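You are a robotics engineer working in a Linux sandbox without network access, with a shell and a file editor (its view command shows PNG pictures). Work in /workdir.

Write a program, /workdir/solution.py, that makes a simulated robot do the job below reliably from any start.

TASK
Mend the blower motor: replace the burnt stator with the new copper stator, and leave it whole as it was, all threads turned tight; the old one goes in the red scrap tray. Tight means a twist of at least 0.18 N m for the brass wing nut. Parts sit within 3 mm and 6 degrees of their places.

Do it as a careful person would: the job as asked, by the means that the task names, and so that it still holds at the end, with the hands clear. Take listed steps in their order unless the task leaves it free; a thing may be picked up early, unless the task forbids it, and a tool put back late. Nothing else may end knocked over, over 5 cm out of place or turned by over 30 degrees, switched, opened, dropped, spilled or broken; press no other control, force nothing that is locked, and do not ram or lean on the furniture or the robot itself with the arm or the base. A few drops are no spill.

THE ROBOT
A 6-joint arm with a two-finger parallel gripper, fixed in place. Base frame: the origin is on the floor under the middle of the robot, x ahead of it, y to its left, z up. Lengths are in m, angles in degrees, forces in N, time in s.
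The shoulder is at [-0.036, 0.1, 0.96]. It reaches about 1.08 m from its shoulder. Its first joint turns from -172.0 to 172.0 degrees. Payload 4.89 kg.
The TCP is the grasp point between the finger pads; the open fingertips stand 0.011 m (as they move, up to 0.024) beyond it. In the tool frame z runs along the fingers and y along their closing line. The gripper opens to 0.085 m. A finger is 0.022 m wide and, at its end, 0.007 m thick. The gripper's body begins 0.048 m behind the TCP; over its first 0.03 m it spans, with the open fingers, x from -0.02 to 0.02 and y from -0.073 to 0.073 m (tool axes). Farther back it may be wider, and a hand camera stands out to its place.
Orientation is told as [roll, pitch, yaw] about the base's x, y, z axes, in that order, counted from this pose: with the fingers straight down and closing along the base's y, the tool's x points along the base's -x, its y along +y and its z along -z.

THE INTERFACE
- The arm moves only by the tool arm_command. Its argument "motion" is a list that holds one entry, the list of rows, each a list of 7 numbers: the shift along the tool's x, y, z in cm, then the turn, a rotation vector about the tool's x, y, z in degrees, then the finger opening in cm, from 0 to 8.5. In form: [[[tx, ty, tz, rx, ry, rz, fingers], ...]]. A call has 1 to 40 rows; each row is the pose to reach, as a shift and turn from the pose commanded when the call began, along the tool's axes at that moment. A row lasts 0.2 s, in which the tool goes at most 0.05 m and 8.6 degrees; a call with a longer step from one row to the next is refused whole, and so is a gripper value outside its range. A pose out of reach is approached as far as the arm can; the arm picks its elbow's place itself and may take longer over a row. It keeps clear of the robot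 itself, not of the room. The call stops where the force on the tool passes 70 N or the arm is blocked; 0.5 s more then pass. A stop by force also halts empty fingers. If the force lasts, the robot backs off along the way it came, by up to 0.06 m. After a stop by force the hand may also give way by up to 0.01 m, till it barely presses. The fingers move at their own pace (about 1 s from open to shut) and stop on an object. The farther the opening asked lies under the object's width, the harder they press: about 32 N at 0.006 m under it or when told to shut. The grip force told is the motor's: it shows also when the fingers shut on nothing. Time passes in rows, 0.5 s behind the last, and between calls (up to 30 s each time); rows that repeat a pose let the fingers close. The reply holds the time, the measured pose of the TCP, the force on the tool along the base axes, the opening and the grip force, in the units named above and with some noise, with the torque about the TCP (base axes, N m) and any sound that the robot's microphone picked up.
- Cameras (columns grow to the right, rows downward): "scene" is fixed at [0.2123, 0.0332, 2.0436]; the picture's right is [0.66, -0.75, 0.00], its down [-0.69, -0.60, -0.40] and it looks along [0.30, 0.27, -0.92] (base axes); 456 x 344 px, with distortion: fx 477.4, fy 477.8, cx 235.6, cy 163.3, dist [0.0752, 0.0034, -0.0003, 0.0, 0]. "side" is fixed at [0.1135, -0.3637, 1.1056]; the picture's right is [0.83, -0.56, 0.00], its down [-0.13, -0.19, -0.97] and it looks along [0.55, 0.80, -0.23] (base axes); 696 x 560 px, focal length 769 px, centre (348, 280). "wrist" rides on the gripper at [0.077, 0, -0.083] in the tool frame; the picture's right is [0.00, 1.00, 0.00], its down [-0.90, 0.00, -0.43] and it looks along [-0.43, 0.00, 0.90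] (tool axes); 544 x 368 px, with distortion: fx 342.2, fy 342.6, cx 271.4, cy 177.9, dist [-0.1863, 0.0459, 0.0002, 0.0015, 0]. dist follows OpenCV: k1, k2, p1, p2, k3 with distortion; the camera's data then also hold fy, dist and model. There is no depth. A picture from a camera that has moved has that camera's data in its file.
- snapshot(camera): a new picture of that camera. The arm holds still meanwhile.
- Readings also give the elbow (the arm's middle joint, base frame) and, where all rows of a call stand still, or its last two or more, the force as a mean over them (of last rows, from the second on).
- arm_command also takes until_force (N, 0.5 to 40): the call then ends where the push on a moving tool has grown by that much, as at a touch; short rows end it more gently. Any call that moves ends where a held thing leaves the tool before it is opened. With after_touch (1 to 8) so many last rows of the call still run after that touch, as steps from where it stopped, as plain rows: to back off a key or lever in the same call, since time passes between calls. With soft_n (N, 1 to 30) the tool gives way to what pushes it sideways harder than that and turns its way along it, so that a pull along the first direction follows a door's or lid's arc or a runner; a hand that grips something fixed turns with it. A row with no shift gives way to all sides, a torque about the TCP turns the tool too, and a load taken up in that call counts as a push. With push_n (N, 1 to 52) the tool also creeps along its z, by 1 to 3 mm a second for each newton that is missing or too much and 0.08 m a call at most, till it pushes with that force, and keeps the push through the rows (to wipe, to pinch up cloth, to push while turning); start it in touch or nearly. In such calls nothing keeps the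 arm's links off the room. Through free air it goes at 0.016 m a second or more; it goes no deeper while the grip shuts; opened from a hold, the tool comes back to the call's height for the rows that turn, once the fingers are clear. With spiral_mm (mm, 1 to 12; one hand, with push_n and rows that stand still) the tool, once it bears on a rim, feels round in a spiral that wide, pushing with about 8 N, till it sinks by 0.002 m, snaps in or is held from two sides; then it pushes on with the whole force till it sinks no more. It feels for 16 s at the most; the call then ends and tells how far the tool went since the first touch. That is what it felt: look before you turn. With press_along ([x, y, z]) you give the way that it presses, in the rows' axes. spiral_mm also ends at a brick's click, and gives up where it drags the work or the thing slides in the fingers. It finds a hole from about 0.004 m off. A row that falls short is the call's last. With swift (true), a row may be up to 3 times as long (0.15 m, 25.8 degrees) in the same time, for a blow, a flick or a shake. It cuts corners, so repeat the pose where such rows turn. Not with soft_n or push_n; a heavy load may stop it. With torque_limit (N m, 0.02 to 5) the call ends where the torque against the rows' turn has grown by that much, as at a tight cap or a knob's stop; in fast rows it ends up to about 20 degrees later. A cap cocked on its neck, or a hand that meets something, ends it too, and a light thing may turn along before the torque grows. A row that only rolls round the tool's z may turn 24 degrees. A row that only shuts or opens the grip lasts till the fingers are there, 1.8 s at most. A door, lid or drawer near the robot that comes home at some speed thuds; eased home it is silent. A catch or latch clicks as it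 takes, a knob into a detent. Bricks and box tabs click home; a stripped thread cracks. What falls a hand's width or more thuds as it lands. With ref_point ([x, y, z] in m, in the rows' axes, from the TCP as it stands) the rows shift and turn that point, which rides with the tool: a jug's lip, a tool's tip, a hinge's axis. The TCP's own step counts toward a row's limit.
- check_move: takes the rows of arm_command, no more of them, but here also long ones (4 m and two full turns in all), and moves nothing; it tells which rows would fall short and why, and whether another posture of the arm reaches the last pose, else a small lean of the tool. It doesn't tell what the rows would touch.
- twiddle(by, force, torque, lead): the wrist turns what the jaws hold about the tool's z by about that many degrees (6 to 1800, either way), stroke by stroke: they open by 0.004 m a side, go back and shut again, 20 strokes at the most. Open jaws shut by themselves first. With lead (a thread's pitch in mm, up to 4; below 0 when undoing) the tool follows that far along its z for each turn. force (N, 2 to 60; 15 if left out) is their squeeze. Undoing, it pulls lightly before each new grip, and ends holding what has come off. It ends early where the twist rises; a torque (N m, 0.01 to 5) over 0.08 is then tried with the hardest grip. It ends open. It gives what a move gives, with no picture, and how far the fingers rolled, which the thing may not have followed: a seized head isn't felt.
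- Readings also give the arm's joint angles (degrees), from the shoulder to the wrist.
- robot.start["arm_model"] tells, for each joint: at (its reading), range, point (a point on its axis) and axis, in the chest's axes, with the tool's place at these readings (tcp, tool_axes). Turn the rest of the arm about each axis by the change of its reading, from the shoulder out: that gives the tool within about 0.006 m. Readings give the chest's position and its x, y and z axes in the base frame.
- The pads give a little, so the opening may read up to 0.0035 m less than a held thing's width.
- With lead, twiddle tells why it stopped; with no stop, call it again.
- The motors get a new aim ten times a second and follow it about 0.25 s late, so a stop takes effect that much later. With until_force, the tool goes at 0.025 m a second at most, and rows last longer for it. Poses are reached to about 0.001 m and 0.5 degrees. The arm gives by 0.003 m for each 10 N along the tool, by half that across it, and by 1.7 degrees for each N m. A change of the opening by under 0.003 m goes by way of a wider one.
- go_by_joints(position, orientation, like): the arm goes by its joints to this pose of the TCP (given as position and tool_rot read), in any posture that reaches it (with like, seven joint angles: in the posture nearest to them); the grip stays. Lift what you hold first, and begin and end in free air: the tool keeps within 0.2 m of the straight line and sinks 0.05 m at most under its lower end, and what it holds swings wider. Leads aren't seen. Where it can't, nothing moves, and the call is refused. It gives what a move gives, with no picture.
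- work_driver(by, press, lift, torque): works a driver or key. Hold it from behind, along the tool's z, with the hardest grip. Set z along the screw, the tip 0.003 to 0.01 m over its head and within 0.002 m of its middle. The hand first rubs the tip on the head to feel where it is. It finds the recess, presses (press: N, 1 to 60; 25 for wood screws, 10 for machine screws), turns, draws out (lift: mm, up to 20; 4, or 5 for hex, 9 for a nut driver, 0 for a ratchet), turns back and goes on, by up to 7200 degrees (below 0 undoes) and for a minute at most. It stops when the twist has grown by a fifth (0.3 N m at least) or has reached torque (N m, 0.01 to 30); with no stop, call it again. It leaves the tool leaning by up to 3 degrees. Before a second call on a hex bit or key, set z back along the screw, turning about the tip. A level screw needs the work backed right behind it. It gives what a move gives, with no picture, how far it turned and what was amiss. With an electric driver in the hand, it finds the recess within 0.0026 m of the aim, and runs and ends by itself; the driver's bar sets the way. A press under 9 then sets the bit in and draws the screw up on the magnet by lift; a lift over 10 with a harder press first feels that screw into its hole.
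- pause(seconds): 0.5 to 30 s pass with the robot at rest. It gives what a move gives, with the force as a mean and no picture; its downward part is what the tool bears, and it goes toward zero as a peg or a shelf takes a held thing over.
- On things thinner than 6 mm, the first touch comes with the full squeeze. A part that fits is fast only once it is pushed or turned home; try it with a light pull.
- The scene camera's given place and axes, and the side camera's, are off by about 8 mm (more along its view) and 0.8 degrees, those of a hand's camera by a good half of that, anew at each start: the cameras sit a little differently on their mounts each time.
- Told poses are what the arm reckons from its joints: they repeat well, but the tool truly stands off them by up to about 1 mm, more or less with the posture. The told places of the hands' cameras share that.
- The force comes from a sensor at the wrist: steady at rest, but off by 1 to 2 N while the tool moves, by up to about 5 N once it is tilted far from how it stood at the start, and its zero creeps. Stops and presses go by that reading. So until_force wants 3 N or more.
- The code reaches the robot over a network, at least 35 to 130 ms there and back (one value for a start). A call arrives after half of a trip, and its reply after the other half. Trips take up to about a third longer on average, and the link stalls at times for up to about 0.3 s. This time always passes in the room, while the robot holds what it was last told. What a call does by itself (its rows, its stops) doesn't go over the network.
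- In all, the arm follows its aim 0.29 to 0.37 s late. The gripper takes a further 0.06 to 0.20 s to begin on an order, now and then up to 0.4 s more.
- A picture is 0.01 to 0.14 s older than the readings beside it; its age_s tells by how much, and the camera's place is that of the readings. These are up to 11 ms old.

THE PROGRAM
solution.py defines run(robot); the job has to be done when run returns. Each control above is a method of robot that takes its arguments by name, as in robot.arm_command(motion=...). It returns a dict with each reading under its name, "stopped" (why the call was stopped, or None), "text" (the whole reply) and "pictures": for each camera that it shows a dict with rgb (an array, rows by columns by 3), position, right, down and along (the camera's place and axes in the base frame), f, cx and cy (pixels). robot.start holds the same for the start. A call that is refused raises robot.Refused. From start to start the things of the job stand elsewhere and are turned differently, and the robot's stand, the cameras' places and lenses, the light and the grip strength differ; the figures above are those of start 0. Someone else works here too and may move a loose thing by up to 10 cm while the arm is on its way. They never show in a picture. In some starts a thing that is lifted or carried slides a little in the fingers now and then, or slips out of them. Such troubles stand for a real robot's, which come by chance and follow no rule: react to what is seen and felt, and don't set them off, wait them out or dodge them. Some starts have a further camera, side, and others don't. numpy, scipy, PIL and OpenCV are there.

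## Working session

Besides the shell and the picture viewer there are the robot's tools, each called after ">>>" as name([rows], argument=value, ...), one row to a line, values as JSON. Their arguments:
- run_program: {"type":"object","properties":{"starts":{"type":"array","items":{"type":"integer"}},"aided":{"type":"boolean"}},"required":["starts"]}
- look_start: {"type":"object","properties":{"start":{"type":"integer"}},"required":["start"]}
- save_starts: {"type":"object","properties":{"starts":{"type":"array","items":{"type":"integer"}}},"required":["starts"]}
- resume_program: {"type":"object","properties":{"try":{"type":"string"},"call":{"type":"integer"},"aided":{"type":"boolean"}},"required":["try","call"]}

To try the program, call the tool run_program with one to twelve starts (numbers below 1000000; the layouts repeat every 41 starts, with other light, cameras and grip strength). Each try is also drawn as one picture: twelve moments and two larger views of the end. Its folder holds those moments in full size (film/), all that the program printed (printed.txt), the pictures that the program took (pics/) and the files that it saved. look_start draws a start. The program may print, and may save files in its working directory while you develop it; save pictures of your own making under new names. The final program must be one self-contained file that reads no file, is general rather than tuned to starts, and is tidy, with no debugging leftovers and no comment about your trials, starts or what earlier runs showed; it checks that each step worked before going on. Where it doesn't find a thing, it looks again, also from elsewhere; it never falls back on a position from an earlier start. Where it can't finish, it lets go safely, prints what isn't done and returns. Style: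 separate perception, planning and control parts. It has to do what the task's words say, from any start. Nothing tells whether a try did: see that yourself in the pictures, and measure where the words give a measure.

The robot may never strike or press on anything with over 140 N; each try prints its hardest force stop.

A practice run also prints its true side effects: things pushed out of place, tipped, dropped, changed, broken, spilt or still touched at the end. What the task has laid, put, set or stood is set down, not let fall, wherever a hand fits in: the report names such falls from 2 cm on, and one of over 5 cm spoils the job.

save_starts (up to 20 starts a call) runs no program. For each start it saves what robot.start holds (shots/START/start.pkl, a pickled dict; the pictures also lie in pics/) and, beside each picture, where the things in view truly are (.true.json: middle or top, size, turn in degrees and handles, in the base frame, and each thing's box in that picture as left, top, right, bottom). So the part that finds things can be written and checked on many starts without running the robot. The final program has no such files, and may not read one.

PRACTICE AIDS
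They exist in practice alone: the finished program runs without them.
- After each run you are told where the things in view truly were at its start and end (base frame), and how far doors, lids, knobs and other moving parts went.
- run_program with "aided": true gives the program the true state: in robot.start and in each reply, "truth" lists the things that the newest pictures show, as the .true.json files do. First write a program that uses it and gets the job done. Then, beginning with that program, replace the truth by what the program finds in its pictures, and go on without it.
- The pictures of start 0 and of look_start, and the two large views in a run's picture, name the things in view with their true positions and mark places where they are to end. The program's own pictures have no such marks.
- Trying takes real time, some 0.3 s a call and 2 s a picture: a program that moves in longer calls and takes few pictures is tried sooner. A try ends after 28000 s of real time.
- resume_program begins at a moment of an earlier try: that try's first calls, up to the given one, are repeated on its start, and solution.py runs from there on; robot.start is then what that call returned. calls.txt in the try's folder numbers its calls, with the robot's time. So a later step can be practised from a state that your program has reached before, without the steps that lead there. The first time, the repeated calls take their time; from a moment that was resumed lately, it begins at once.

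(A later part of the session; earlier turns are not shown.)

```bash
cd /workdir && cat src/p2_*.py
```

```text
# ======================================================================================
# Perception: cameras, colours, and the poses of things from their outlines
# ======================================================================================

def sample(image, pixels):
    """Bilinear lookup at an array of pixel positions."""
    grid = np.asarray(pixels, np.float32)
    if not grid.size:
        return np.zeros(grid.shape[:-1] + image.shape[2:], image.dtype)
    flat = grid.reshape(-1, grid.shape[-2], 2) if grid.ndim > 1 else grid[None, None]
    values = cv2.remap(image, flat, None, cv2.INTER_LINEAR)
    return values.reshape(grid.shape[:-1] + image.shape[2:])


def ramp(values, zero, one):
    return np.clip((values - zero) / (one - zero), 0, 1)


OPPONENT = np.float32([[0.4, 1.0, 0.5], [0.4, -1.0, 0.5], [0.2, 0.0, -1.0]])


class Tones:
    """How well each pixel fits each material, judged against the bench's own colour."""

    def __init__(self, rgb, usable):
        logs = np.log(rgb + 6)
        red, blue, light = logs[..., 0] - logs[..., 1], logs[..., 2] - logs[..., 1], logs[..., 1]
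        tan = (usable > 0) & (abs(red - 0.15) < 0.14) & (abs(blue + 0.36) < 0.18) & (light > 4)
        base = [np.median(c[tan]) if tan.sum() > 500 else usual
                for c, usual in ((red, 0.14), (blue, -0.34), (light, 5))]
        red, blue, light = red - base[0], blue - base[1], light - base[2]
        self.light = light
        self.bench = (ramp(abs(red - 0.02), 0.16, 0.08) * ramp(abs(blue + 0.03), 0.2, 0.12)
                      * ramp(light, -1.3, -0.9))
        self.plate = ramp(red, -0.21, -0.28) * ramp(blue, 0.25, 0.33) * ramp(light, 0.4, 0.1)
        self.steel = (ramp(red, -0.27, -0.21) * ramp(red, 0, -0.06) * ramp(blue, 0.08, 0.17)
                      * ramp(light, -0.9, -0.5))
        self.brass = ramp(blue, -0.12, -0.28) * ramp(red, 0.36, 0.26)
        self.copper = ramp(red, 0.25, 0.42) * ramp(blue, 0, -0.14)
        self.red = ramp(red, 0.35, 0.55) * ramp(blue, -0.08, 0.06)
        self.burnt = (ramp(light, -0.6, -0.95) * ramp(red, -0.27, -0.19) * ramp(red, 0.22, 0.1)
                      * ramp(blue, -0.08, 0.05))


class View:
    """A picture with its camera; `mount` corrects the camera's told place and axes."""

    def __init__(self, picture, mount=np.zeros(6), hand=None):
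        self.rgb = np.ascontiguousarray(picture["rgb"])
        self.focal = np.array([picture["f"], picture.get("fy", picture["f"])])
        self.centre = np.array([picture["cx"], picture["cy"]])
        self.distortion = np.array(picture.get("dist", np.zeros(5)), float)
        axes = np.array([picture["right"], picture["down"], picture["along"]]).T
        self.told = Pose(picture["position"], Rotation.from_matrix(axes).as_matrix())
        self.pose = self.mounted(mount)
        self.hand = hand
        self.open = np.ones(self.rgb.shape[:2], np.float32)
        self.open[[0, 1, -2, -1]] = self.open[:, [0, 1, -2, -1]] = 0
        if hand is not None:
            fingers = Body(Shape(hand.shape.solids[:6]), hand.pose)
            self.open *= 1 - cv2.dilate(self.silhouette(fingers), np.ones((5, 5)))
        self.smooth = cv2.GaussianBlur(self.rgb.astype(np.float32), (0, 0), 0.7)
        self.contrast = self.smooth @ OPPONENT
        self.tones = Tones(self.smooth, self.open)

    def mounted(self, mount):
        return self.told @ Pose(mount[:3], turn(mount[3:]))

    def project(self, points, pose=None):
        local = (pose or self.pose).local(points)
        depth = np.maximum(local[..., 2], 1e-3)
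        x, y = np.clip(local[..., 0] / depth, -1.4, 1.4), np.clip(local[..., 1] / depth, -1.4, 1.4)
        k1, k2, p1, p2, k3 = self.distortion
        r = x * x + y * y
        gain = 1 + r * (k1 + r * (k2 + r * k3))
        bent = np.stack([x * gain + 2 * p1 * x * y + p2 * (r + 2 * x * x),
                         y * gain + 2 * p2 * x * y + p1 * (r + 2 * y * y)], axis=-1)
        return bent * self.focal + self.centre

    def rays(self, pixels):
        bent = ((np.asarray(pixels, float) - self.centre) / self.focal).reshape(-1, 1, 2)
        flat = cv2.undistortPointsIter(bent, np.eye(3), self.distortion, None, None, (1, 12, 0))
        return unit(np.c_[flat[:, 0], np.ones(len(flat))]) @ self.pose.R.T

    def on_level(self, pixels, z):
        rays = self.rays(pixels)
        return self.pose.p + rays * ((z - self.pose.p[2]) / np.minimum(rays[:, 2], -1e-3))[:, None]

    def scale(self, point):
        """Pixels per metre at a point."""
        return self.focal[0] / np.linalg.norm(point - self.pose.p)

    def silhouette(self, body):
        mask = np.zeros(self.rgb.shape[:2], np.uint8)
        for solid in body.shape.solids:
            pixels = self.project(body.pose @ np.vstack([solid.corners, solid.edges[:, :3]]))
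            cv2.fillConvexPoly(mask, cv2.convexHull(np.int32(pixels * 8)), 1, shift=3)
        return mask


def depth(view, rays, bodies):
    """How far each ray goes before it meets one of the bodies."""
    nearest = np.full(len(rays), np.inf)
    for body in bodies:
        offset = body.middle - view.pose.p
        if len(rays) and (offset @ offset - (rays @ offset) ** 2).min() < body.shape.radius ** 2:
            nearest = np.minimum(nearest, body.hits(view.pose.p, rays).min(axis=0))
    return nearest


def visible_outline(view, body, others=()):
    """The body's edge points in sight (own frame), and the edges' normals in the picture."""
    outline = body.shape.outline(body.pose.local(view.pose.p))
    outline = outline[sample(view.open, view.project(body.pose @ outline[:, :3])) > 0.5]
    rays = body.pose @ outline[:, :3] - view.pose.p
    free = depth(view, unit(rays), [body, *others])
    outline = outline[free > np.linalg.norm(rays, axis=1) - 0.0005]
    points = outline[:, :3]
    along = unit(view.project(body.pose @ (points + 0.0003 * outline[:, 3:]))
                 - view.project(body.pose @ points))
    return points, np.c_[-along[:, 1], along[:, 0]]


def edge_offsets(view, pixels, normals, reach):
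    """For each outline pixel: how far along its normal the best edge lies, and its weight."""
    span = math.ceil(2 * reach) + 3
    steps = np.arange(-span, span + 1) / 2
    profile = sample(view.contrast, pixels[:, None] + normals[:, None] * steps[:, None])
    slope = np.linalg.norm(profile[:, 2:] - profile[:, :-2], axis=-1)
    slope /= profile[..., 0].mean(axis=1, keepdims=True) + 30
    left, middle, right = slope[:, :-2], slope[:, 1:-1], slope[:, 2:]
    steps = steps[2:-2]
    strength = middle ** 2 / (middle ** 2 + 0.05 ** 2) * ((middle >= left) & (middle > right))
    best = np.argmax(np.sqrt(middle) * strength * np.exp(-(steps / reach) ** 2), axis=1)
    pick = np.arange(len(pixels)), best
    curve = np.minimum(left[pick] - 2 * middle[pick] + right[pick], -1e-6)
    return steps[best] + np.clip((left[pick] - right[pick]) / curve / 4, -0.5, 0.5), strength[pick]


def slack(across, up, tilt, yaw):
    """The expected errors of a pose: three shifts and three turns."""
    return np.array([across, across, up, tilt, tilt, yaw])


MOUNT_SLACK = slack(0.005, 0.008, 0.5, 0.5)


def align(views, body, errors, others=(), reach=0.003, mount=None, axes=np.eye(3)):
    """Moves a body, within its expected errors, until its outline lies on the pictures' edges.

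    With `mount`, the camera's mounting is fitted too.
    Returns the pose, the share of the outline that found an edge, and the mounting.
    """
    scales = np.r_[errors, [] if mount is None else MOUNT_SLACK]
    state = np.zeros(len(scales))

    def unpack(values):
        values = values * scales
        pose = body.moved(axes @ values[:3], axes @ values[3:6])
        return pose, None if mount is None else mount + values[6:]

    def pixels_at(values, outlines):
        pose, fitted = unpack(values)
        return [view.project(pose @ points, None if fitted is None else view.mounted(fitted))
                for view, (points, _) in zip(views, outlines)]

    share, fewest = 0.0, 0.2 * len(views) * len(body.shape.outline(np.zeros(3)))
    for stage, fraction in enumerate((1, 0.7, 0.5, 0.3, 0.2, 0.1)):
        pose, fitted = unpack(state)
        if fitted is not None:
            for view in views:
                view.pose = view.mounted(fitted)
        if stage % 2 == 0:
            outlines = [visible_outline(view, Body(body.shape, pose), others) for view in views]
        normals = np.vstack([normal for _, normal in outlines])
        if len(normals) < 12:
            return pose, 0.0, fitted
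        pixels = pixels_at(state, outlines)
        reaches = [max(1.5, fraction * reach * view.scale(pose.p)) for view in views]
        found = [edge_offsets(view, at, outline[1], limit)
                 for view, at, outline, limit in zip(views, pixels, outlines, reaches) if len(at)]
        offsets, weights = (np.concatenate(part) for part in zip(*found))
        nudged = [np.vstack(pixels_at(state + 0.01 * way, outlines)) for way in np.eye(len(state))]
        slopes = np.sum((nudged - np.vstack(pixels)) * normals, axis=-1).T / 0.01
        change = np.zeros(len(state))
        for _ in range(4):
            misses = offsets - slopes @ change
            trust = 0.25 * weights / (1 + (misses / (0.4 * np.mean(reaches))) ** 2)
            change = np.linalg.solve((slopes.T * trust) @ slopes + np.eye(len(state)),
                                     (slopes.T * trust) @ offsets - state)
        state = state + change
        on_edge = abs(offsets - slopes @ change) < 1
        share = float(weights @ on_edge / max(len(weights), fewest))
    pose, fitted = unpack(state)
    return pose, share, fitted


def level_grid(centre, half, cell):
    steps = np.arange(-half, half + cell / 2, cell)
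    xs, ys = np.meshgrid(centre[0] + steps, centre[1] + steps)
    return np.stack([xs, ys, np.full_like(xs, centre[2])], axis=-1)


def ring_mean(image, inner, outer):
    """The mean over a ring round each pixel; radii in pixels."""
    r = np.hypot(*np.mgrid[-int(outer):int(outer) + 1, -int(outer):int(outer) + 1])
    kernel = ((r >= inner) & (r <= outer)).astype(np.float32)
    return cv2.filter2D(image, -1, kernel / kernel.sum(), borderType=cv2.BORDER_CONSTANT)


def peaks(score, spacing, floor, most):
    """Rows and columns of the highest local maxima."""
    highest = cv2.dilate(score, np.ones((2 * int(spacing) + 1,) * 2))
    rows, columns = np.nonzero((score >= highest) & (score > floor))
    order = np.argsort(-score[rows, columns])[:most]
    return rows[order], columns[order]


def motor_hints(view, bench_z):
    """Places where a steel drum stands on a blue plate on the bench, likeliest first."""
    cell = 0.006
    grid = level_grid((0, 0, bench_z), 1.15, cell)
    low, high = view.project(grid), view.project(grid + NUT_SEAT * Z)
    plate = ring_mean(sample(view.tones.plate * view.open, low), 0.045 / cell, 0.08 / cell)
    steel = ring_mean(sample(view.tones.steel * view.open, high), 0, 0.038 / cell)
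    bench = ring_mean(sample(view.tones.bench * view.open, low), 0.1 / cell, 0.15 / cell)
    return grid[peaks(np.minimum(plate, 0.45) * steel * bench ** 2, 0.08 / cell, 0.015, 3)]


def vent_rings(view, centre, half):
    """Poses of a shield whose ring of vents is seen near a point, the fullest ring first."""
    cell = VENT_RADIUS / 5
    pixels = view.project(level_grid(centre, half, cell))
    light = sample(view.tones.light, pixels)
    darkness = ring_mean(light, 6.5, 8.5) - ring_mean(light, 0, 3.5)
    darkness *= ring_mean(sample(view.tones.steel * view.open, pixels), 7, 9) > 0.4
    rows, columns = peaks(darkness, 5, 0.35, 40)
    dots, rings = np.c_[columns, rows] * cell, {}
    gaps = np.linalg.norm(dots[:, None] - dots, axis=-1)
    spacing, plane = np.linalg.norm(VENTS[1] - VENTS[0]), np.c_[VENTS[:, :2], np.ones(8)]
    for b in range(len(dots)):
        for a, c in itertools.permutations(np.nonzero(abs(gaps[b] / spacing - 1) < 0.4)[0], 2):
            first, second = dots[b] - dots[a], dots[c] - dots[b]
            if not 22 < wrap(heading(second) - heading(first)) < 72:
                continue
            pairs = {0: a, 1: b, 2: c}
            for k in (3, 7, 4, 6, 5):
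                affine = np.linalg.pinv(plane[list(pairs)]) @ dots[list(pairs.values())]
                misses = np.linalg.norm(dots - plane[k] @ affine, axis=1)
                if misses.min() < 0.2 * spacing and misses.argmin() not in pairs.values():
                    pairs[k] = misses.argmin()
            if len(pairs) >= 5:
                rings[frozenset(pairs.values())] = pairs
    poses = []
    for pairs in sorted(rings.values(), key=len, reverse=True)[:4]:
        chosen = list(pairs.values())
        rays = view.rays(pixels[rows[chosen], columns[chosen]]) @ view.pose.R
        _, turns, shifts, _ = cv2.solvePnPGeneric(
            VENTS[list(pairs)] * (1, 1, 0), rays[:, :2] / rays[:, 2:], np.eye(3), None,
            flags=cv2.SOLVEPNP_IPPE)
        poses += [view.pose @ Pose(shift.ravel(), cv2.Rodrigues(vector)[0]) @ Pose(-SHIELD_FACE * Z)
                  for vector, shift in zip(turns, shifts) if np.isfinite(vector).all()]
    return poses


def find_motor(view, hint):
    """The closed motor near a hint, with its x axis to the robot's right; None if not seen."""
    rim = np.array([(x, y, PLATE_TOP) for x in np.linspace(-0.072, 0.072, 9)
                    for y in np.linspace(-0.052, 0.052, 7)])
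    best, best_share = None, 0.4
    for ring in vent_rings(view, hint + NUT_SEAT * Z, 0.15):
        origin = ring @ (SHIELD_FACE * Z) - NUT_SEAT * Z
        poses = [Pose.standing(origin, ring.yaw + 45 * k) for k in range(4)]
        blue = [sample(view.tones.plate, view.project(pose @ rim)).mean() for pose in poses]
        if ring.tilt > 15 or max(blue) < 0.25:
            continue
        body = Body(CLOSED_MOTOR, poses[np.argmax(blue)])
        pose, share, _ = align([view], body, slack(0.006, 0.01, 1, 3), reach=0.004)
        if share > best_share:
            best, best_share = pose, share
    if best is not None and best.R[:, 1] @ best.p < 0:
        best = best.turned(180 * Z)
    return best


def calibrate(sightings, height=None):
    """The motor's pose and the hand camera's mounting, from (view, motor as seen there) pairs."""
    marks = np.vstack([VENTS + SHIELD_SEAT * Z, SCREWS])
    first = Pose.standing(sightings[-1][1].p, sightings[-1][1].yaw)
    free = np.array([1, 1, height is None])
    if height is not None:
        first.p[2] = height

    def pose_of(values):
        return first.shifted(values[6:9] * free / 100).turned(values[9] * Z)

    def misses(values):
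        points = pose_of(values) @ marks
        return np.concatenate([values[:6] / 2, values[8:9] / 100] + [
            np.ravel(view.project(points, view.mounted(values[:6] * MOUNT_SLACK))
                     - view.project(seen @ marks, view.told)) for view, seen in sightings])

    values = least_squares(misses, np.zeros(10), loss="soft_l1").x
    motor, _, mount = align([view for view, _ in sightings], Body(CLOSED_MOTOR, pose_of(values)),
                            slack(0.005, 0.005 * free[2], 0, 2), reach=0.0012,
                            mount=values[:6] * MOUNT_SLACK)
    return motor, mount


def bare_bench(view):
    """Where a picture shows nothing but the bench's top."""
    light = view.tones.light
    flat = cv2.dilate(light, np.ones((3, 3))) - cv2.erode(light, np.ones((3, 3))) < 0.16
    return np.float32((view.tones.bench * view.open > 0.5) & flat)


class Patch:
    """The part of a picture round a point, sampled coarsely, for comparing with a model."""

    def __init__(self, view, kind, point, others, margin):
        self.view, self.kind = view, kind
        scale = view.scale(point) * 1.15
        self.step = max(1.0, kind.shape.radius * scale / 20)
        self.border = math.ceil(margin * scale / self.step)
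        half = math.ceil(kind.shape.radius * scale / self.step) + self.border
        offsets = np.arange(-half, half + 1) * self.step
        pixels = view.project(point) + np.stack(np.meshgrid(offsets, offsets), axis=-1)
        rays = view.rays(pixels)
        front = depth(view, rays, others).reshape(pixels.shape[:2])
        inner = slice(self.border, len(offsets) - self.border)
        self.rays = rays.reshape(*front.shape, 3)[inner, inner]
        unhidden = front > np.linalg.norm(point - view.pose.p) - 0.004
        self.seen = sample(view.open, pixels) * unhidden
        self.tone = sample(getattr(view.tones, kind.tone), pixels) * self.seen
        self.unexplained = self.tone * np.isinf(front)

    def match(self, body):
        """The ray to the body's middle where its colour overlaps best, and that share."""
        hits = body.hits(self.view.pose.p, self.rays.reshape(-1, 3))
        whole = np.isfinite(hits.min(axis=0))
        tinted = whole & np.isin(hits.argmin(axis=0), self.kind.tinted)
        whole, model = (np.float32(mask).reshape(self.rays.shape[:2]) for mask in (whole, tinted))
        beside = cv2.dilate(whole, np.ones((9, 9))) - model
        shared, area, excess = (
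            cv2.matchTemplate(np.float32(image), mask, cv2.TM_CCORR)
            for image, mask in ((self.tone, model), (self.seen, model), (self.unexplained, beside)))
        overlap = shared / (np.maximum(area, 0.5 * model.sum()) + excess + 1)
        row, column = np.unravel_index(overlap.argmax(), overlap.shape)
        pixel = self.view.project(body.middle) + (np.array([column, row]) - self.border) * self.step
        return self.view.rays(pixel)[0], float(overlap.max())


@dataclass
class Sighting:
    """A fitted pose, with the shares of the thing's colour and outline that were found there."""
    pose: Pose
    overlap: float
    edges: float

    @property
    def score(self):
        return self.overlap + self.edges + 0.08 * (self.pose.tilt < 0.1)

    def fits(self, kind):
        return (self.overlap > 0.35 and self.edges > kind.least_edges
                and self.overlap + self.edges > 0.85)


SCORE, FIRST = attrgetter("score"), itemgetter(0)


def judge(views, kind, pose, others, errors, reach=0.002, axes=np.eye(3)):
    """Fits a pose to the pictures' edges and tells how well it agrees."""
    pose, edges, _ = align(views, Body(kind.shape, pose), errors, others, reach, axes=axes)
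    body = Body(kind.shape, pose)
    overlaps = [Patch(view, kind, body.middle, others, 0).match(body)[1] for view in views]
    return Sighting(pose, float(np.mean(overlaps)), edges)


def has_moved(view, kind, body, others):
    """Whether a picture shows a thing's colour elsewhere than expected, or not at all."""
    radius = kind.shape.radius
    (_, here), (ray, best) = (Patch(view, kind, body.middle, others, margin).match(body)
                              for margin in (0, 0.6 * radius))
    miss = np.linalg.norm(np.cross(ray, body.middle - view.pose.p))
    return here < 0.25 or (best > here + 0.08 and miss > 0.002 + 0.1 * radius)


def crossing(views, rays, height):
    """The point nearest to a ray from each view (for one view: at a height), and the worst miss."""
    across = [np.eye(3) - np.outer(ray, ray) for ray in rays]
    pull = 1e-4 * np.outer(Z, Z)
    eyes = sum(a @ view.pose.p for a, view in zip(across, views))
    point = np.linalg.solve(sum(across) + pull, eyes + height * pull @ Z)
    return point, max(np.linalg.norm(a @ (point - view.pose.p)) for a, view in zip(across, views))


def rough_poses(views, kind, point, others):
    """For each way that a thing may lie near a point: how well its colour matches, and its pose."""
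    shape = kind.shape
    patches = [Patch(view, kind, point, others, 0.6 * shape.radius) for view in views]

    def matched(R):
        body = Body(shape, Pose(point - R @ shape.middle, R))
        rays, overlaps = zip(*(patch.match(body) for patch in patches))
        middle, miss = crossing(views, rays, 2 * point[2] - body.bottom - shape.middle[2])
        return np.mean(overlaps) - miss / shape.radius, body.pose.shifted(middle - point)

    for tilt in (0, *kind.tilts):
        flat = tilt in (0, 180)
        for spin in (0,) if flat else kind.spins:
            attitude = turn(tilt * X) @ turn(spin * Z)
            yaws = np.arange(0, (kind.period or 1) if flat else 360, 15)
            overlap, pose = max((matched(turn(yaw * Z) @ attitude) for yaw in yaws), key=FIRST)
            yield overlap + flat, pose


def fine_pose(views, kind, pose, others, level):
    """Fits a rough pose; a nearly upright one is made so, and stood on the bench if near it."""
    radius = kind.shape.radius
    reach, yaw = min(0.12 * radius, 0.005), 8 * bool(kind.period)
    tilt = 6 if kind.tilts and (pose.tilt > 1 or len(views) > 1) else 0
    errors = slack(0.002, 0.001 * len(views), tilt, yaw or tilt)
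    seen = judge(views, kind, pose, others, errors, reach)
    if radius * math.radians(seen.pose.tilt) > 0.0022:
        return seen
    body = Body(kind.shape, seen.pose)
    pose = body.moved(0 * Z, swing(seen.pose.axis, Z))
    on_bench = abs(pose.p[2] - level) < 0.002 or not kind.tilts
    return judge(views, kind, pose.raised((level - pose.p[2]) * on_bench), others,
                 slack(0.001, 0 if on_bench else 0.001, 0, yaw), reach / 2)


def identify(views, kind, point, others, level, guesses=()):
    """The likeliest pose of a thing whose middle lies near a point."""
    rough = sorted(rough_poses(views, kind, point, others), key=FIRST, reverse=True)
    poses, best = [*guesses, *(pose for _, pose in rough[:3 * len(views)])], None
    for _ in range(5):
        seen = max((fine_pose(views, kind, pose, others, level) for pose in poses), key=SCORE)
        if best and seen.score < best.score + 0.01:
            break
        best, body = seen, Body(kind.shape, seen.pose)
        if len(views) < 2 or not kind.tilts or seen.edges > 0.55:
            break
        poses = [body.moved(shift * way, angle * way) for way in (X, -X, Y, -Y, Z, -Z)
                 for shift, angle in ((0.08 * kind.shape.radius, 0), (0, 12), (0, 28))]
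    return best


def colour_hints(view, kind, bench, others):
    """Pixels where a patch of the kind's colour lies over the bench."""
    level = bench.level + kind.shape.middle[2]
    cell = kind.shape.radius / 6
    grid = level_grid(np.r_[view.on_level(view.centre, level)[0, :2], level], 0.42, cell)
    pixels = view.project(grid)
    tone = sample(getattr(view.tones, kind.tone) * view.open, pixels) * bench.covers(grid)
    rays = unit(grid - view.pose.p)
    for twin in (body for body in others if body.shape is kind.shape):
        miss = np.linalg.norm(np.cross(rays, twin.middle - view.pose.p), axis=-1)
        tone *= miss > kind.shape.radius
    return pixels[peaks(ring_mean(tone, 0, 5), 5, 0.05, 3)]


def vent_sightings(view, bench, others):
    """Sightings of the shield by its ring of vents, which stands out even against other grey."""
    errors = np.array([0.002, 0.002, 0.012, 5, 5, 4])
    for height in (SHIELD_FACE, NUT_SEAT):
        for ring in vent_rings(view, view.on_level(view.centre, bench.level + height)[0], 0.3):
            if bench.admits(Body(SHIELD, ring), 0.04):
                poses = [ring.spun(yaw) for yaw in range(0, 180, 45)]
                yield max((judge([view], END_SHIELD, pose, others, errors, 0.003, view.pose.R)
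                           for pose in poses), key=SCORE)


def find(view, kind, bench, others):
    """The sightings of a kind of thing anywhere in a picture, the best first."""
    sightings = []
    if kind is END_SHIELD:
        sightings = sorted(vent_sightings(view, bench, others), key=SCORE)[-1:]
    for pixel in colour_hints(view, kind, bench, others):
        points = [view.on_level(pixel, support + kind.shape.middle[2])[0]
                  for support in bench.supports(view, pixel, others)]
        options = [identify([view], kind, point, others, bench.level) for point in points]
        sightings.append(max(options, key=SCORE))
    return sorted((seen for seen in sightings
                   if seen.overlap > 0.25 and bench.admits(Body(kind.shape, seen.pose), 0.02)),
                  key=SCORE, reverse=True)


def coil_phase(views, pose):
    """By how much a stator's eight coils are turned against its pose."""
    rim, wave = circle(0.0298, 0.0355)[:, :3], 0
    for view in views:
        copper = sample(view.tones.copper, view.project(pose @ rim))
        ripple = copper - uniform_filter1d(copper, len(rim) // 8, mode="wrap")
        far_side = np.maximum(0, -rim[:, :2] @ unit(pose.local(view.pose.p)[:2]))
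        wave += np.sum(far_side * ripple * np.exp(8j * np.arctan2(rim[:, 1], rim[:, 0])))
    return math.degrees(np.angle(wave)) / 8
```

```bash
cd /workdir && wc src/*.py && cat src/p3_*.py
```

```text
  391  1952 15456 src/p1_shapes.py
  500  3025 24723 src/p2_perception.py
  504  2945 24648 src/p3_planning.py
  518  2311 22679 src/p4_control.py
  231   873  9713 src/p5_job.py
 2144 11106 97219 total


# ======================================================================================
# Planning: reach, clearance, grasps, parking places and paths
# ======================================================================================

FINGERS_DOWN = np.diag([-1.0, 1.0, -1.0])
ROLL_LIMIT = 165
ALL_ROUND = range(0, 360, 15)
AMPLE_ROOM = 0.03


def hand_pose(p, yaw, lean=(0, 0, 0)):
    """Fingers down, with the camera on the side opposite to `yaw`; then leant over."""
    return Pose(p, turn(lean) @ turn(yaw * Z) @ FINGERS_DOWN)


def tips_at(point, yaw, width, lean=(0, 0, 0)):
    """The hand's pose with its fingertips, shut on a width, at a point."""
    return hand_pose(point, yaw, lean).backed(fingertip(width))


def lean_and_yaw(hand):
    lean = swing(-Z, hand.axis)
    return lean, heading(-(turn(-lean) @ hand.R)[:, 0])


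def read_pose(reply):
    axes = Rotation.from_euler("xyz", reply["tool_rot"], degrees=True).as_matrix()
    return Pose(reply["position"], axes @ FINGERS_DOWN)


class Kinematics:
    """The arm's geometry, read from its model."""

    def __init__(self, start):
        model = start["arm_model"]
        point, axis = np.array(model["point"]), np.array(model["axis"])
        tcp = np.array(model["tcp"])

        def between(a, b):
            return np.linalg.norm(np.cross(point[b] - point[a], unit(axis[a])))

        self.base = np.r_[point[0, :2], point[1, 2]] + start["chest position"]
        self.span = between(1, 3) + between(3, 4)
        self.sideways = (point[6] - point[0]) @ axis[1]
        self.wrist = between(6, 5)
        self.tool = abs((tcp - point[5]) @ axis[6])
        self.camera = read_pose(start).inverse @ View(start["pictures"]["wrist"]).pose

    def swivel(self, p):
        """The first joint's angle with the wrist over a point."""
        offset = p - self.base
        return heading(offset) - math.degrees(
            math.asin(min(1, self.sideways / max(math.hypot(*offset[:2]), 1e-6))))

    def posture(self, hand):
        """Spare reach, the last joint's angle, and the middles of the wrist's housings."""
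        third = hand.p - self.tool * hand.axis
        across = towards(self.swivel(third) + 90)
        back = unit(np.cross(across, hand.axis))
        second = third + self.wrist * back
        first = second - self.sideways * across
        roll = -heading(back @ hand.R)
        return self.span - np.linalg.norm(first - self.base), roll, np.array([first, second, third])

    def reaches(self, hand, spare=0.002):
        left, roll, _ = self.posture(hand)
        return spare <= left < 0.5 and abs(roll) <= ROLL_LIMIT

    def outward(self, p):
        return unit((p - self.base) * (1, 1, 0))

    def within_reach(self, hand, spare=0.004):
        """The pose, drawn in towards the robot as far as its reach demands."""
        for _ in range(4):
            lack = spare - self.posture(hand)[0]
            if lack > 0:
                hand = hand.shifted(-1.05 * lack * self.outward(hand.p))
        return hand

    def viewpoint(self, target, distance, yaw=0.0, pitch=0.0):
        """A pose that has the hand camera look at a point; `yaw` counts from the way out to it."""
        yaw += heading(self.outward(target))
        hand = hand_pose((0, 0, 0), yaw, pitch * towards(yaw + 90))
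        return self.within_reach(hand.shifted(target - hand @ self.camera @ (distance * Z)))

    def lean_to_reach(self, hand):
        """The least outward lean of the fingers that brings a pose within reach."""
        lack = max(0.0, 0.001 - self.posture(hand)[0])
        return np.cross(self.outward(hand.p), Z) * math.degrees(lack / (self.tool + 0.03))

    def path(self, start, goal, pace, turn_pace=8.0):
        """Rows from one pose to another, eased at both ends; the wrist keeps off its stop."""
        (lean_a, yaw_a), (lean_b, yaw_b) = lean_and_yaw(start), lean_and_yaw(goal)
        swivel_a, swivel_b = (self.swivel(pose.p - self.tool * pose.axis) for pose in (start, goal))
        roll = wrap(swivel_b - swivel_a) + wrap(yaw_b - swivel_b) - wrap(yaw_a - swivel_a)
        length = max(np.linalg.norm(goal.p - start.p) / pace,
                     (abs(roll) + np.linalg.norm(lean_b - lean_a)) / turn_pace)
        count = math.ceil(length + 1.2) if length > 0.7 else 1
        speeds = np.minimum(1, 0.4 * np.minimum(np.arange(count) + 1, np.arange(count, 0, -1)))
        while speeds.sum() < length:
            speeds = np.insert(speeds, len(speeds) // 2, 1)
        return [hand_pose(start.p + s * (goal.p - start.p), yaw_a + s * roll,
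                          lean_a + s * (lean_b - lean_a)) for s in np.cumsum(speeds) / speeds.sum()]


@lru_cache(maxsize=None)
def skin(shape):
    """Points on a shape's edges, a few millimetres apart."""
    points = np.vstack([np.vstack([solid.corners, solid.edges[:, :3]]) for solid in shape.solids])
    return points[np.unique(np.round(points / 0.004), axis=0, return_index=True)[1]]


def gap(first, second):
    """The least distance between two bodies, as far as it is under AMPLE_ROOM."""
    least = AMPLE_ROOM
    for a, b in ((first, second), (second, first)):
        points = a.pose @ skin(a.shape)
        points = points[np.linalg.norm(points - b.middle, axis=1) < b.shape.radius + AMPLE_ROOM]
        if len(points):
            least = min(least, b.distance(points).min())
    return least


@dataclass
class Grasp:
    """The hand's pose in a part's frame, the width it holds and its opening before."""
    hand: Pose
    width: float
    opening: float
    awkwardness: float = 0.0
    tolerance: float = 0.003
    keeps_tilt: bool = False


def tilt_when_set_down(hand):
    """The tilt at which a grasp can set its part down: upright, nearly so, or else on its side.

    Near the bench the fingers can lean only so far, and less if that brings the camera down.
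    """
    lacking = max(0.0, 180 - hand.tilt - (40 if hand.R[2, 0] < 0 else 55))
    return lacking if lacking < 31 else max(lacking, 90)


def grasps_from_above(height, width, opening, step):
    return [Grasp(tips_at(height * Z, yaw, width), width, opening) for yaw in range(0, 360, step)]


def grasps_round(height, width, opening, yaws, leans, depths, offsets=(0,)):
    """Grasps from all round level lines through a part's axis.

    The fingertips pass the line by one of the depths and stand aside by one of the offsets.
    A grasp is awkward if the line lies near the pads' edges or if it cannot right the part.
    """
    grasps = []
    for yaw, lean, passed, offset in itertools.product(yaws, leans, depths, offsets):
        hand = (hand_pose(height * Z, yaw, lean * towards(yaw + 90))
                @ Pose((offset, 0, passed - fingertip(width))))
        edginess = max(0.0, 0.006 - min(passed, FINGER_HALF - abs(offset)))
        awkwardness = 2 + tilt_when_set_down(hand) / 22 + 400 * edginess
        grasps.append(Grasp(hand, width, opening, awkwardness))
    return grasps


def low_hand(point, yaw, lean, opening):
    """The hand's pose with its pads over a point and their lower corners at that point's height."""
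    hand = hand_pose(point, yaw, lean * towards(yaw + 90))
    side = -math.copysign(FINGER_HALF, hand.R[2, 0])
    past = side * (1 - abs(lean) / 45) ** 2 * unit(hand.R[:, 0] * (1, 1, 0))
    return hand.shifted(past - hand.R @ (side, 0, fingertip(opening)))


def nut_grasps(nut, floor):
    """Grasps of a wing nut, however it lies, with the fingertips at a given height.

    Held across its wings it can be righted. Pinched from another side it may swing round
    as the fingers close, and it is only moved.
    """
    corners, wings = nut.corners, nut.pose @ WING_ENDS
    hub = nut.pose @ (NUT_HUB / 2 * Z)
    if not nut.bottom - 0.004 < floor < nut.top - 0.003:
        return
    lines = [(yaw, hub, True) for yaw in ALL_ROUND if floor < hub[2] - 0.001]
    if wings[:, 2].min() > floor:
        span = heading(wings[1] - wings[0])
        lines += [(span + 90 * side, wings.mean(axis=0), False) for side in SIDES]
    for yaw, centre, pinch in lines:
        across = towards(yaw + 90)
        spread = (corners[corners[:, 2] > floor - 0.001] - centre) @ across
        width, middle = np.ptp(spread), centre + (spread.min() + spread.max()) / 2 * across
        for lean, aside in itertools.product(np.arange(-45, 46, 15 if pinch else 7.5),
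                                             (0, -0.0065, 0.0065) if pinch else (0,)):
            point = np.r_[middle[:2], floor] + aside * towards(yaw)
            hand = nut.pose.inverse @ low_hand(point, yaw, lean, width + 0.008)
            cost = 2 + (lean / 30) ** 2 + 500 * abs(aside)
            if pinch:
                yield Grasp(hand, width, width + 0.008, cost + 6 + 100 * width,
                            tolerance=max(0.003, width - NUT_HUB + 0.001), keeps_tilt=True)
            elif tilt_when_set_down(hand) < max(90, nut.pose.tilt - 45):
                cost += min(3, (tilt_when_set_down(hand) / 25) ** 2)
                yield Grasp(hand, width, width + 0.008, cost, 0.004)


def resting_hand(load, grasp, hand):
    """The hand's pose with its load standing at the origin; it keeps the yaw that it has now."""
    lean, yaw = lean_and_yaw(grasp.hand)
    lean = lean - unit(lean) * tilt_when_set_down(grasp.hand)
    down = hand_pose((0, 0, 0), yaw, lean).turned((lean_and_yaw(hand)[1] - yaw) * Z)
    down = Pose(R=hand.R) if grasp.keeps_tilt else down
    part = Body(load.shape, down @ load.pose)
    lowest = min(part.bottom, Body(hand_shape(round(grasp.width, 3)), down).bottom - 0.0012)
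    return down.shifted(-np.r_[part.middle[:2], lowest])


WING_GRASPS = grasps_from_above(NUT_HUB + 0.001, WING_THICKNESS, 0.02, 180)
BOSS_GRASPS = grasps_from_above(SHIELD_FACE + 0.002, BOSS_WIDTH, 0.045, 15)
CORE_GRASPS = grasps_from_above(CORE_TOP - 0.0065, CORE_WIDTH, WIDEST, 15)
COIL_GRASPS = grasps_from_above(CORE_TOP + 0.002, COIL_WIDTH, 0.078, 15)
STATOR_GRASPS = (
    grasps_round(STATOR_HEIGHT / 2, CORE_WIDTH, WIDEST, ALL_ROUND, range(-135, 136, 15),
                 (0.008, 0.002))
    + [replace(grasp, awkwardness=3) for grasp in COIL_GRASPS])

# A part can be put in its place with a fitting grasp; a moving grasp only gets it to a better spot.
FITTING_GRASPS = {WING_NUT: WING_GRASPS, END_SHIELD: BOSS_GRASPS, NEW_STATOR: CORE_GRASPS,
                  OLD_STATOR: CORE_GRASPS + COIL_GRASPS}
MOVING_GRASPS = {
    WING_NUT: grasps_round(0.0135, WING_THICKNESS, 0.016, (0, 180), range(-45, 46, 15),
                           (0.002, 0, -0.002)),
    END_SHIELD: grasps_round(0.035, BOSS_WIDTH, 0.04, ALL_ROUND, range(-60, 61, 10), (0.004, 0.001),
                             (0, -0.006, 0.006))
    + grasps_round(SHIELD_FACE / 2, SHIELD_WIDTH, WIDEST, (45, 60, 120, 135, 225, 240, 300, 315),
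                   range(-175, 176, 7), (0.008,)),
    NEW_STATOR: STATOR_GRASPS, OLD_STATOR: STATOR_GRASPS}

TRAVEL_HEIGHT = 0.046
OVER_POSTS = 0.01
POSTS = np.array([(0, 0, SHAFT_TOP)] + [(side * STUD_SPACING, 0, STUD_TOP) for side in SIDES])

# In the motor's frame: the working area of the bench, and the room left for the leaflet behind it.
AREA_MIDDLE, AREA_HALF = np.array([0.02, -0.03]), np.array([0.35, 0.175])
LEAFLET_FOOT, LEAFLET_SLOPE = 0.148, 0.43
LEAFLET = Shape([Slab([(LEAFLET_FOOT, 0), (0.32, 0), (0.32, 0.27),
                       (LEAFLET_FOOT + 0.27 * LEAFLET_SLOPE, 0.27)], Y, Z, -0.23, 0.23)])


class Workplace:
    """What is known of the bench and of the things on it."""

    CELL = 0.005

    def __init__(self, kinematics, motor):
        self.kinematics, self.motor = kinematics, motor
        self.bodies = {"base": Body(BASE, motor), "leaflet": Body(LEAFLET, motor)}
        self.grid = level_grid(motor.p, 0.45, self.CELL)
        self.bare = np.zeros(self.grid.shape[:2], bool)
        self.seated, self.last_seen, self.tried = set(), {}, []
        for name in (*NUTS, "end shield", "old stator"):
            self.note_seated(name)

    @property
    def level(self):
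        return self.motor.p[2]

    def seat(self, name):
        """A part's place on the motor."""
        if name in NUTS:
            return self.motor @ Pose((NUTS[name] * STUD_SPACING, 0, NUT_SEAT))
        return self.motor.raised(SHIELD_SEAT if name == "end shield" else STATOR_SEAT)

    def note(self, name, pose):
        """Notes a thing's pose; of two that look alike, the one nearer to what it was before."""
        before = self.last_seen.get(name)
        if before and KINDS[name].period and before.pose.R[:, 0] @ pose.R[:, 0] < 0:
            pose = pose.spun(180)
        self.bodies[name] = self.last_seen[name] = Body(KINDS[name].shape, pose)

    def note_seated(self, name):
        self.note(name, self.seat(name))
        self.seated.add(name)

    def note_motor(self, motor):
        self.motor = motor
        self.grid[..., 2] = self.level
        self.bodies.update(base=Body(BASE, motor), leaflet=Body(LEAFLET, motor))
        for name in list(self.seated):
            self.note_seated(name)

    def note_pushed_leaflet(self, name):
        """The leaflet stands loose; a part that is seen in its place has pushed it back."""
        body, pose = self.bodies[name], self.bodies["leaflet"].pose
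        overlap = (pose.local(body.corners) @ (Y - LEAFLET_SLOPE * Z)).max() - LEAFLET_FOOT
        self.bodies["leaflet"] = Body(LEAFLET, pose @ Pose(max(0.0, overlap) * Y))

    def forget(self, name):
        self.bodies.pop(name, None)
        self.seated.discard(name)

    def is_out_of_the_way(self, name):
        """Whether a part lies on the bench or on the motor's plate."""
        return self.bodies[name].bottom < self.level + PLATE_TOP + 0.0025

    def is_on_stud(self, name):
        pose, seat = self.bodies[name].pose, self.seat(name).p
        return pose.tilt < 10 and apart(pose.p, seat) < 0.003 and abs(pose.p[2] - seat[2]) < 0.008

    def is_in_tray(self, name):
        local = self.bodies["tray"].pose.local(self.bodies[name].corners)
        return abs(local[:, :2]).max() < TRAY_HALF and local[:, 2].min() < TRAY_FLOOR + 0.004

    def posts_at(self, body):
        """The heights of the shaft and studs that a part may sit on."""
        return [top[2] for top in self.motor @ POSTS
                if apart(top, body.middle) < 0.03 and body.bottom > self.level + 0.02]

    def admits(self, body, doubt=0.006):
        """Whether a thing can be at a pose: over the bench, and not in the leaflet or its twin."""
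        return (self.covers(body.middle, 0.04) and body.bottom > self.level - doubt
                and self.bodies["leaflet"].distance(body.middle) > -0.01
                and all(np.linalg.norm(body.middle - other.middle) > 0.016
                        for other in self.others() if other.shape is body.shape))

    def note_bare_bench(self, view):
        self.bare |= sample(bare_bench(view), view.project(self.grid)) > 0.5

    def covers(self, points, margin=0.0):
        """Whether points lie over the bench in front of the leaflet."""
        offsets = self.motor.local(points)[..., :2] - AREA_MIDDLE
        return (abs(offsets) < AREA_HALF + margin).all(axis=-1)

    def supports(self, view, pixel, others):
        """The heights at which a thing seen at a pixel may rest."""
        rays = view.rays(pixel)
        hit = view.pose.p[2] + rays[0, 2] * depth(view, rays, others)[0]
        return [self.level, hit] if 0.002 < hit - self.level < SHAFT_TOP else [self.level]

    def others(self, *names):
        return [body for name, body in self.bodies.items() if name not in names]

    def clearance(self, hand, opening, without=(), load=None):
        """The least gap from the hand and its load to other things; below 0 on a collision."""
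        body = Body(hand_shape(round(opening, 3)), hand)
        housings = self.kinematics.posture(hand)[2]
        floor = min(body.bottom, housings[:, 2].min() - 0.08)
        if floor < self.level + 0.001:
            return floor - self.level - 0.001
        movers = [body] + ([Body(load.shape, hand @ load.pose)] if load else [])
        return min(min(other.distance(housings).min() - 0.07, *(gap(m, other) for m in movers))
                   for other in self.others(*without))

    def clear_way(self, start, goal, openings, load, margin):
        return all(self.kinematics.reaches(row, -0.001)
                   and self.clearance(row, opening, (), load) >= margin
                   for row in self.kinematics.path(start, goal, 0.012, 12) for opening in openings)

    def route(self, start, goal, openings, load=None):
        """The lowest way found between two poses that is clear at each of the openings, or None."""
        line = [start] + self.kinematics.path(start, goal, 0.005, 2)
        margin = min(0.008, *(self.clearance(end, opening, (), load) - 0.001
                              for end in (start, goal) for opening in openings))
        ways = [[]]
        for lift in (0, 0.02, 0.045, 0.075, 0.11, 0.15):
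            height = max(start.p[2], goal.p[2]) + lift
            for shares in ([0.5], [0.25], [0.75], [0], [1], [0, 0.6], [0.4, 1], [0, 1]):
                stops = [line[round(share * (len(line) - 1))] for share in shares]
                ways.append([self.kinematics.within_reach(stop.raised(height - stop.p[2]), 0.001)
                             for stop in stops])
        for way in ways:
            poses = [start, *way, goal]
            if all(self.clear_way(a, b, openings, load, margin) for a, b in zip(poses, poses[1:])):
                return poses[1:]
        return None

    def way_over_the_top(self, start, goal):
        height = max(start.p[2], goal.p[2], self.level + 0.22)
        return [self.kinematics.within_reach(end.raised(height - end.p[2]))
                for end in (start, goal)] + [goal]

    def viewpoint(self, target, distance, yaw):
        """A pose to look at a point from; farther off or turned if the hand needs the room."""
        for more in np.arange(0, 0.3, 0.03):
            for aside in (0, 30, -30, 60, -60):
                hand = self.kinematics.viewpoint(target, distance + more, yaw + aside)
                if self.kinematics.reaches(hand) and self.clearance(hand, WIDEST) > 0.015:
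                    return hand
        return self.kinematics.viewpoint(self.motor.p, 0.42)

    def close_views(self, name):
        """Two poses from which the camera sees the most of a thing, from different sides."""
        body, options = self.bodies[name], []
        for yaw in (45, -45, 0, 90, -90, 135, -135):
            hand = self.viewpoint(body.middle, 0.16 + 1.2 * body.shape.radius, yaw)
            eye = (hand @ self.kinematics.camera).p
            rays = body.pose @ skin(body.shape) - eye
            blocked = np.vstack([other.hits(eye, unit(rays)) for other in self.others(name)]).min(0)
            hidden = np.mean(blocked < np.linalg.norm(rays, axis=1) - 0.004)
            options.append((hidden + abs(abs(yaw) - 45) / 900, unit(body.middle - eye), hand))
        first, second = min(itertools.combinations(options, 2), key=lambda pair: (
            pair[0][0] + pair[1][0] + 3 * max(0.0, 0.5 - np.linalg.norm(pair[0][1] - pair[1][1]))))
        return first[2], second[2]

    def search_views(self, name):
        """Targets, distances and sides to look from for a thing that is not where it was."""
        if name in self.last_seen:
            yield self.last_seen[name].middle * (1, 1, 0) + (self.level + 0.02) * Z, 0.33, 0
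        for yaw in (0, 70, -70):
            for x, y in ((0, -0.02), (0.18, -0.04), (-0.16, -0.04)):
                yield self.motor @ (x, y, 0.02), 0.34, yaw

    def hover(self, hand, body):
        """The pose from which the hand comes straight in to a grasp."""
        top = max(self.level + TRAVEL_HEIGHT, body.top, *self.posts_at(body))
        rise = top + 0.008 - (hand @ (0.012 * Z))[2]
        return hand.backed(rise / max(-hand.axis[2], 0.6))

    def tries(self, hand):
        """How often the hand has gone for a part in much the same way."""
        return sum(apart(old.p, hand.p) < 0.02 and angle_between(old, hand) < 12
                   for old in self.tried)

    def choose_grasp(self, name, grasps):
        """The handiest grasp that the arm reaches and that leaves room round the hand, or None."""
        body, options = self.bodies[name], []
        for grasp in grasps:
            hand = body.pose @ grasp.hand
            lean = 180 - hand.tilt
            if lean < 60 and self.kinematics.reaches(hand):
                roll = abs(self.kinematics.posture(hand)[1])
                cost = grasp.awkwardness + lean / 40 + roll / 120 + 3 * self.tries(hand)
                options.append((cost, grasp, hand))
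        best, least = None, np.inf
        for cost, grasp, hand in sorted(options, key=FIRST):
            if cost >= least:
                break
            hover = self.hover(hand, body)
            if (self.kinematics.reaches(hover, 0)
                    and gap(Body(hand_shape(round(grasp.width + 0.003, 3)), hand), body) > 0.0003):
                room = min(self.clearance(end, grasp.opening, [name]) for end in (hand, hover))
                cost += np.interp(room, (0, 0.001, 0.008), (6, 1.4, 0))
                if room > 0 and cost < least:
                    best, least = grasp, cost
        return best

    def fitting_grasp(self, name):
        return self.choose_grasp(name, FITTING_GRASPS[KINDS[name]])

    def moving_grasp(self, name):
        body, grasps = self.bodies[name], list(MOVING_GRASPS[KINDS[name]])
        if name in NUTS:
            for support in (self.level, self.level + PLATE_TOP, body.bottom + 0.001):
                grasps += nut_grasps(body, support + 0.0011)
        return self.choose_grasp(name, grasps)

    def open_spots(self, radius):
        """Points with bare bench all round, and how far that reaches."""
        room = cv2.distanceTransform(np.uint8(self.bare), cv2.DIST_L2, 5)[::2, ::2] * self.CELL
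        spots, room = self.grid[::2, ::2][room > radius], room[room > radius]
        for body in self.others():
            room = np.minimum(room, body.distance(spots + 0.006 * Z))
        return spots[room > radius], room[room > radius]

    def parking_place(self, load, grasp, hand):
        """The hand's pose for standing its load as upright as it can, near by and out of the way.

        A part that is laid on its side is turned so that it would roll along the bench's edge.
        """
        radius = np.linalg.norm(load.shape.corners[:, :2], axis=1).max()
        spots, room = self.open_spots(radius + 0.012)
        cost = apart(spots, hand @ load.middle) + 2 * np.maximum(0, radius + 0.045 - room)
        cost += 2 * np.maximum(0, self.motor.local(spots)[:, 1])
        for name in {"tray", "new stator"} & (self.bodies.keys() - self.seated):
            way = self.bodies[name].pose.p - self.motor.p
            share = np.clip((spots - self.motor.p) @ way / (way @ way), 0, 1)
            cost += np.maximum(0, radius + 0.07 - apart(spots, self.motor.p + np.outer(share, way)))
        down = resting_hand(load, grasp, hand)
        rolling, inward = np.cross((down @ load.pose).axis, Z), self.motor.R[:, 1]
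        yaws = sorted(range(-180, 180, 30),
                      key=lambda yaw: abs(yaw) + 400 * abs(turn(yaw * Z) @ rolling @ inward))
        for spot in spots[np.argsort(cost)]:
            for yaw in yaws:
                goal = Pose.standing(spot, yaw) @ down
                top = (goal @ load.pose).axis
                regrasp = hand_pose(spot + (0.06 - 0.02 * top[2]) * Z, heading(spot),
                                    40 * np.cross(Z, top))
                if (self.is_handy(goal, grasp.opening, 0.004)
                        and self.is_handy(regrasp, grasp.opening, 0.012)):
                    return goal
        return None

    def is_handy(self, hand, opening, spare):
        """Whether the hand comes in to a pose with reach and room to spare."""
        return (all(self.kinematics.reaches(pose, spare) for pose in (hand, hand.backed(0.07)))
                and self.clearance(hand, opening) > 0.012)

    def placing(self, load, places, opening):
        """The hand's pose that puts its load at the handiest of several places, or None."""
        def cost(hand):
            room = min(0.008, self.clearance(hand, opening))
            return abs(self.kinematics.posture(hand)[1]) / 90 - 150 * room if room > 0 else np.inf

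        hands = [place @ load.pose.inverse for place in places]
        hands = [hand for hand in hands if self.kinematics.reaches(hand) and cost(hand) < np.inf]
        return min(hands, key=cost, default=None)
```

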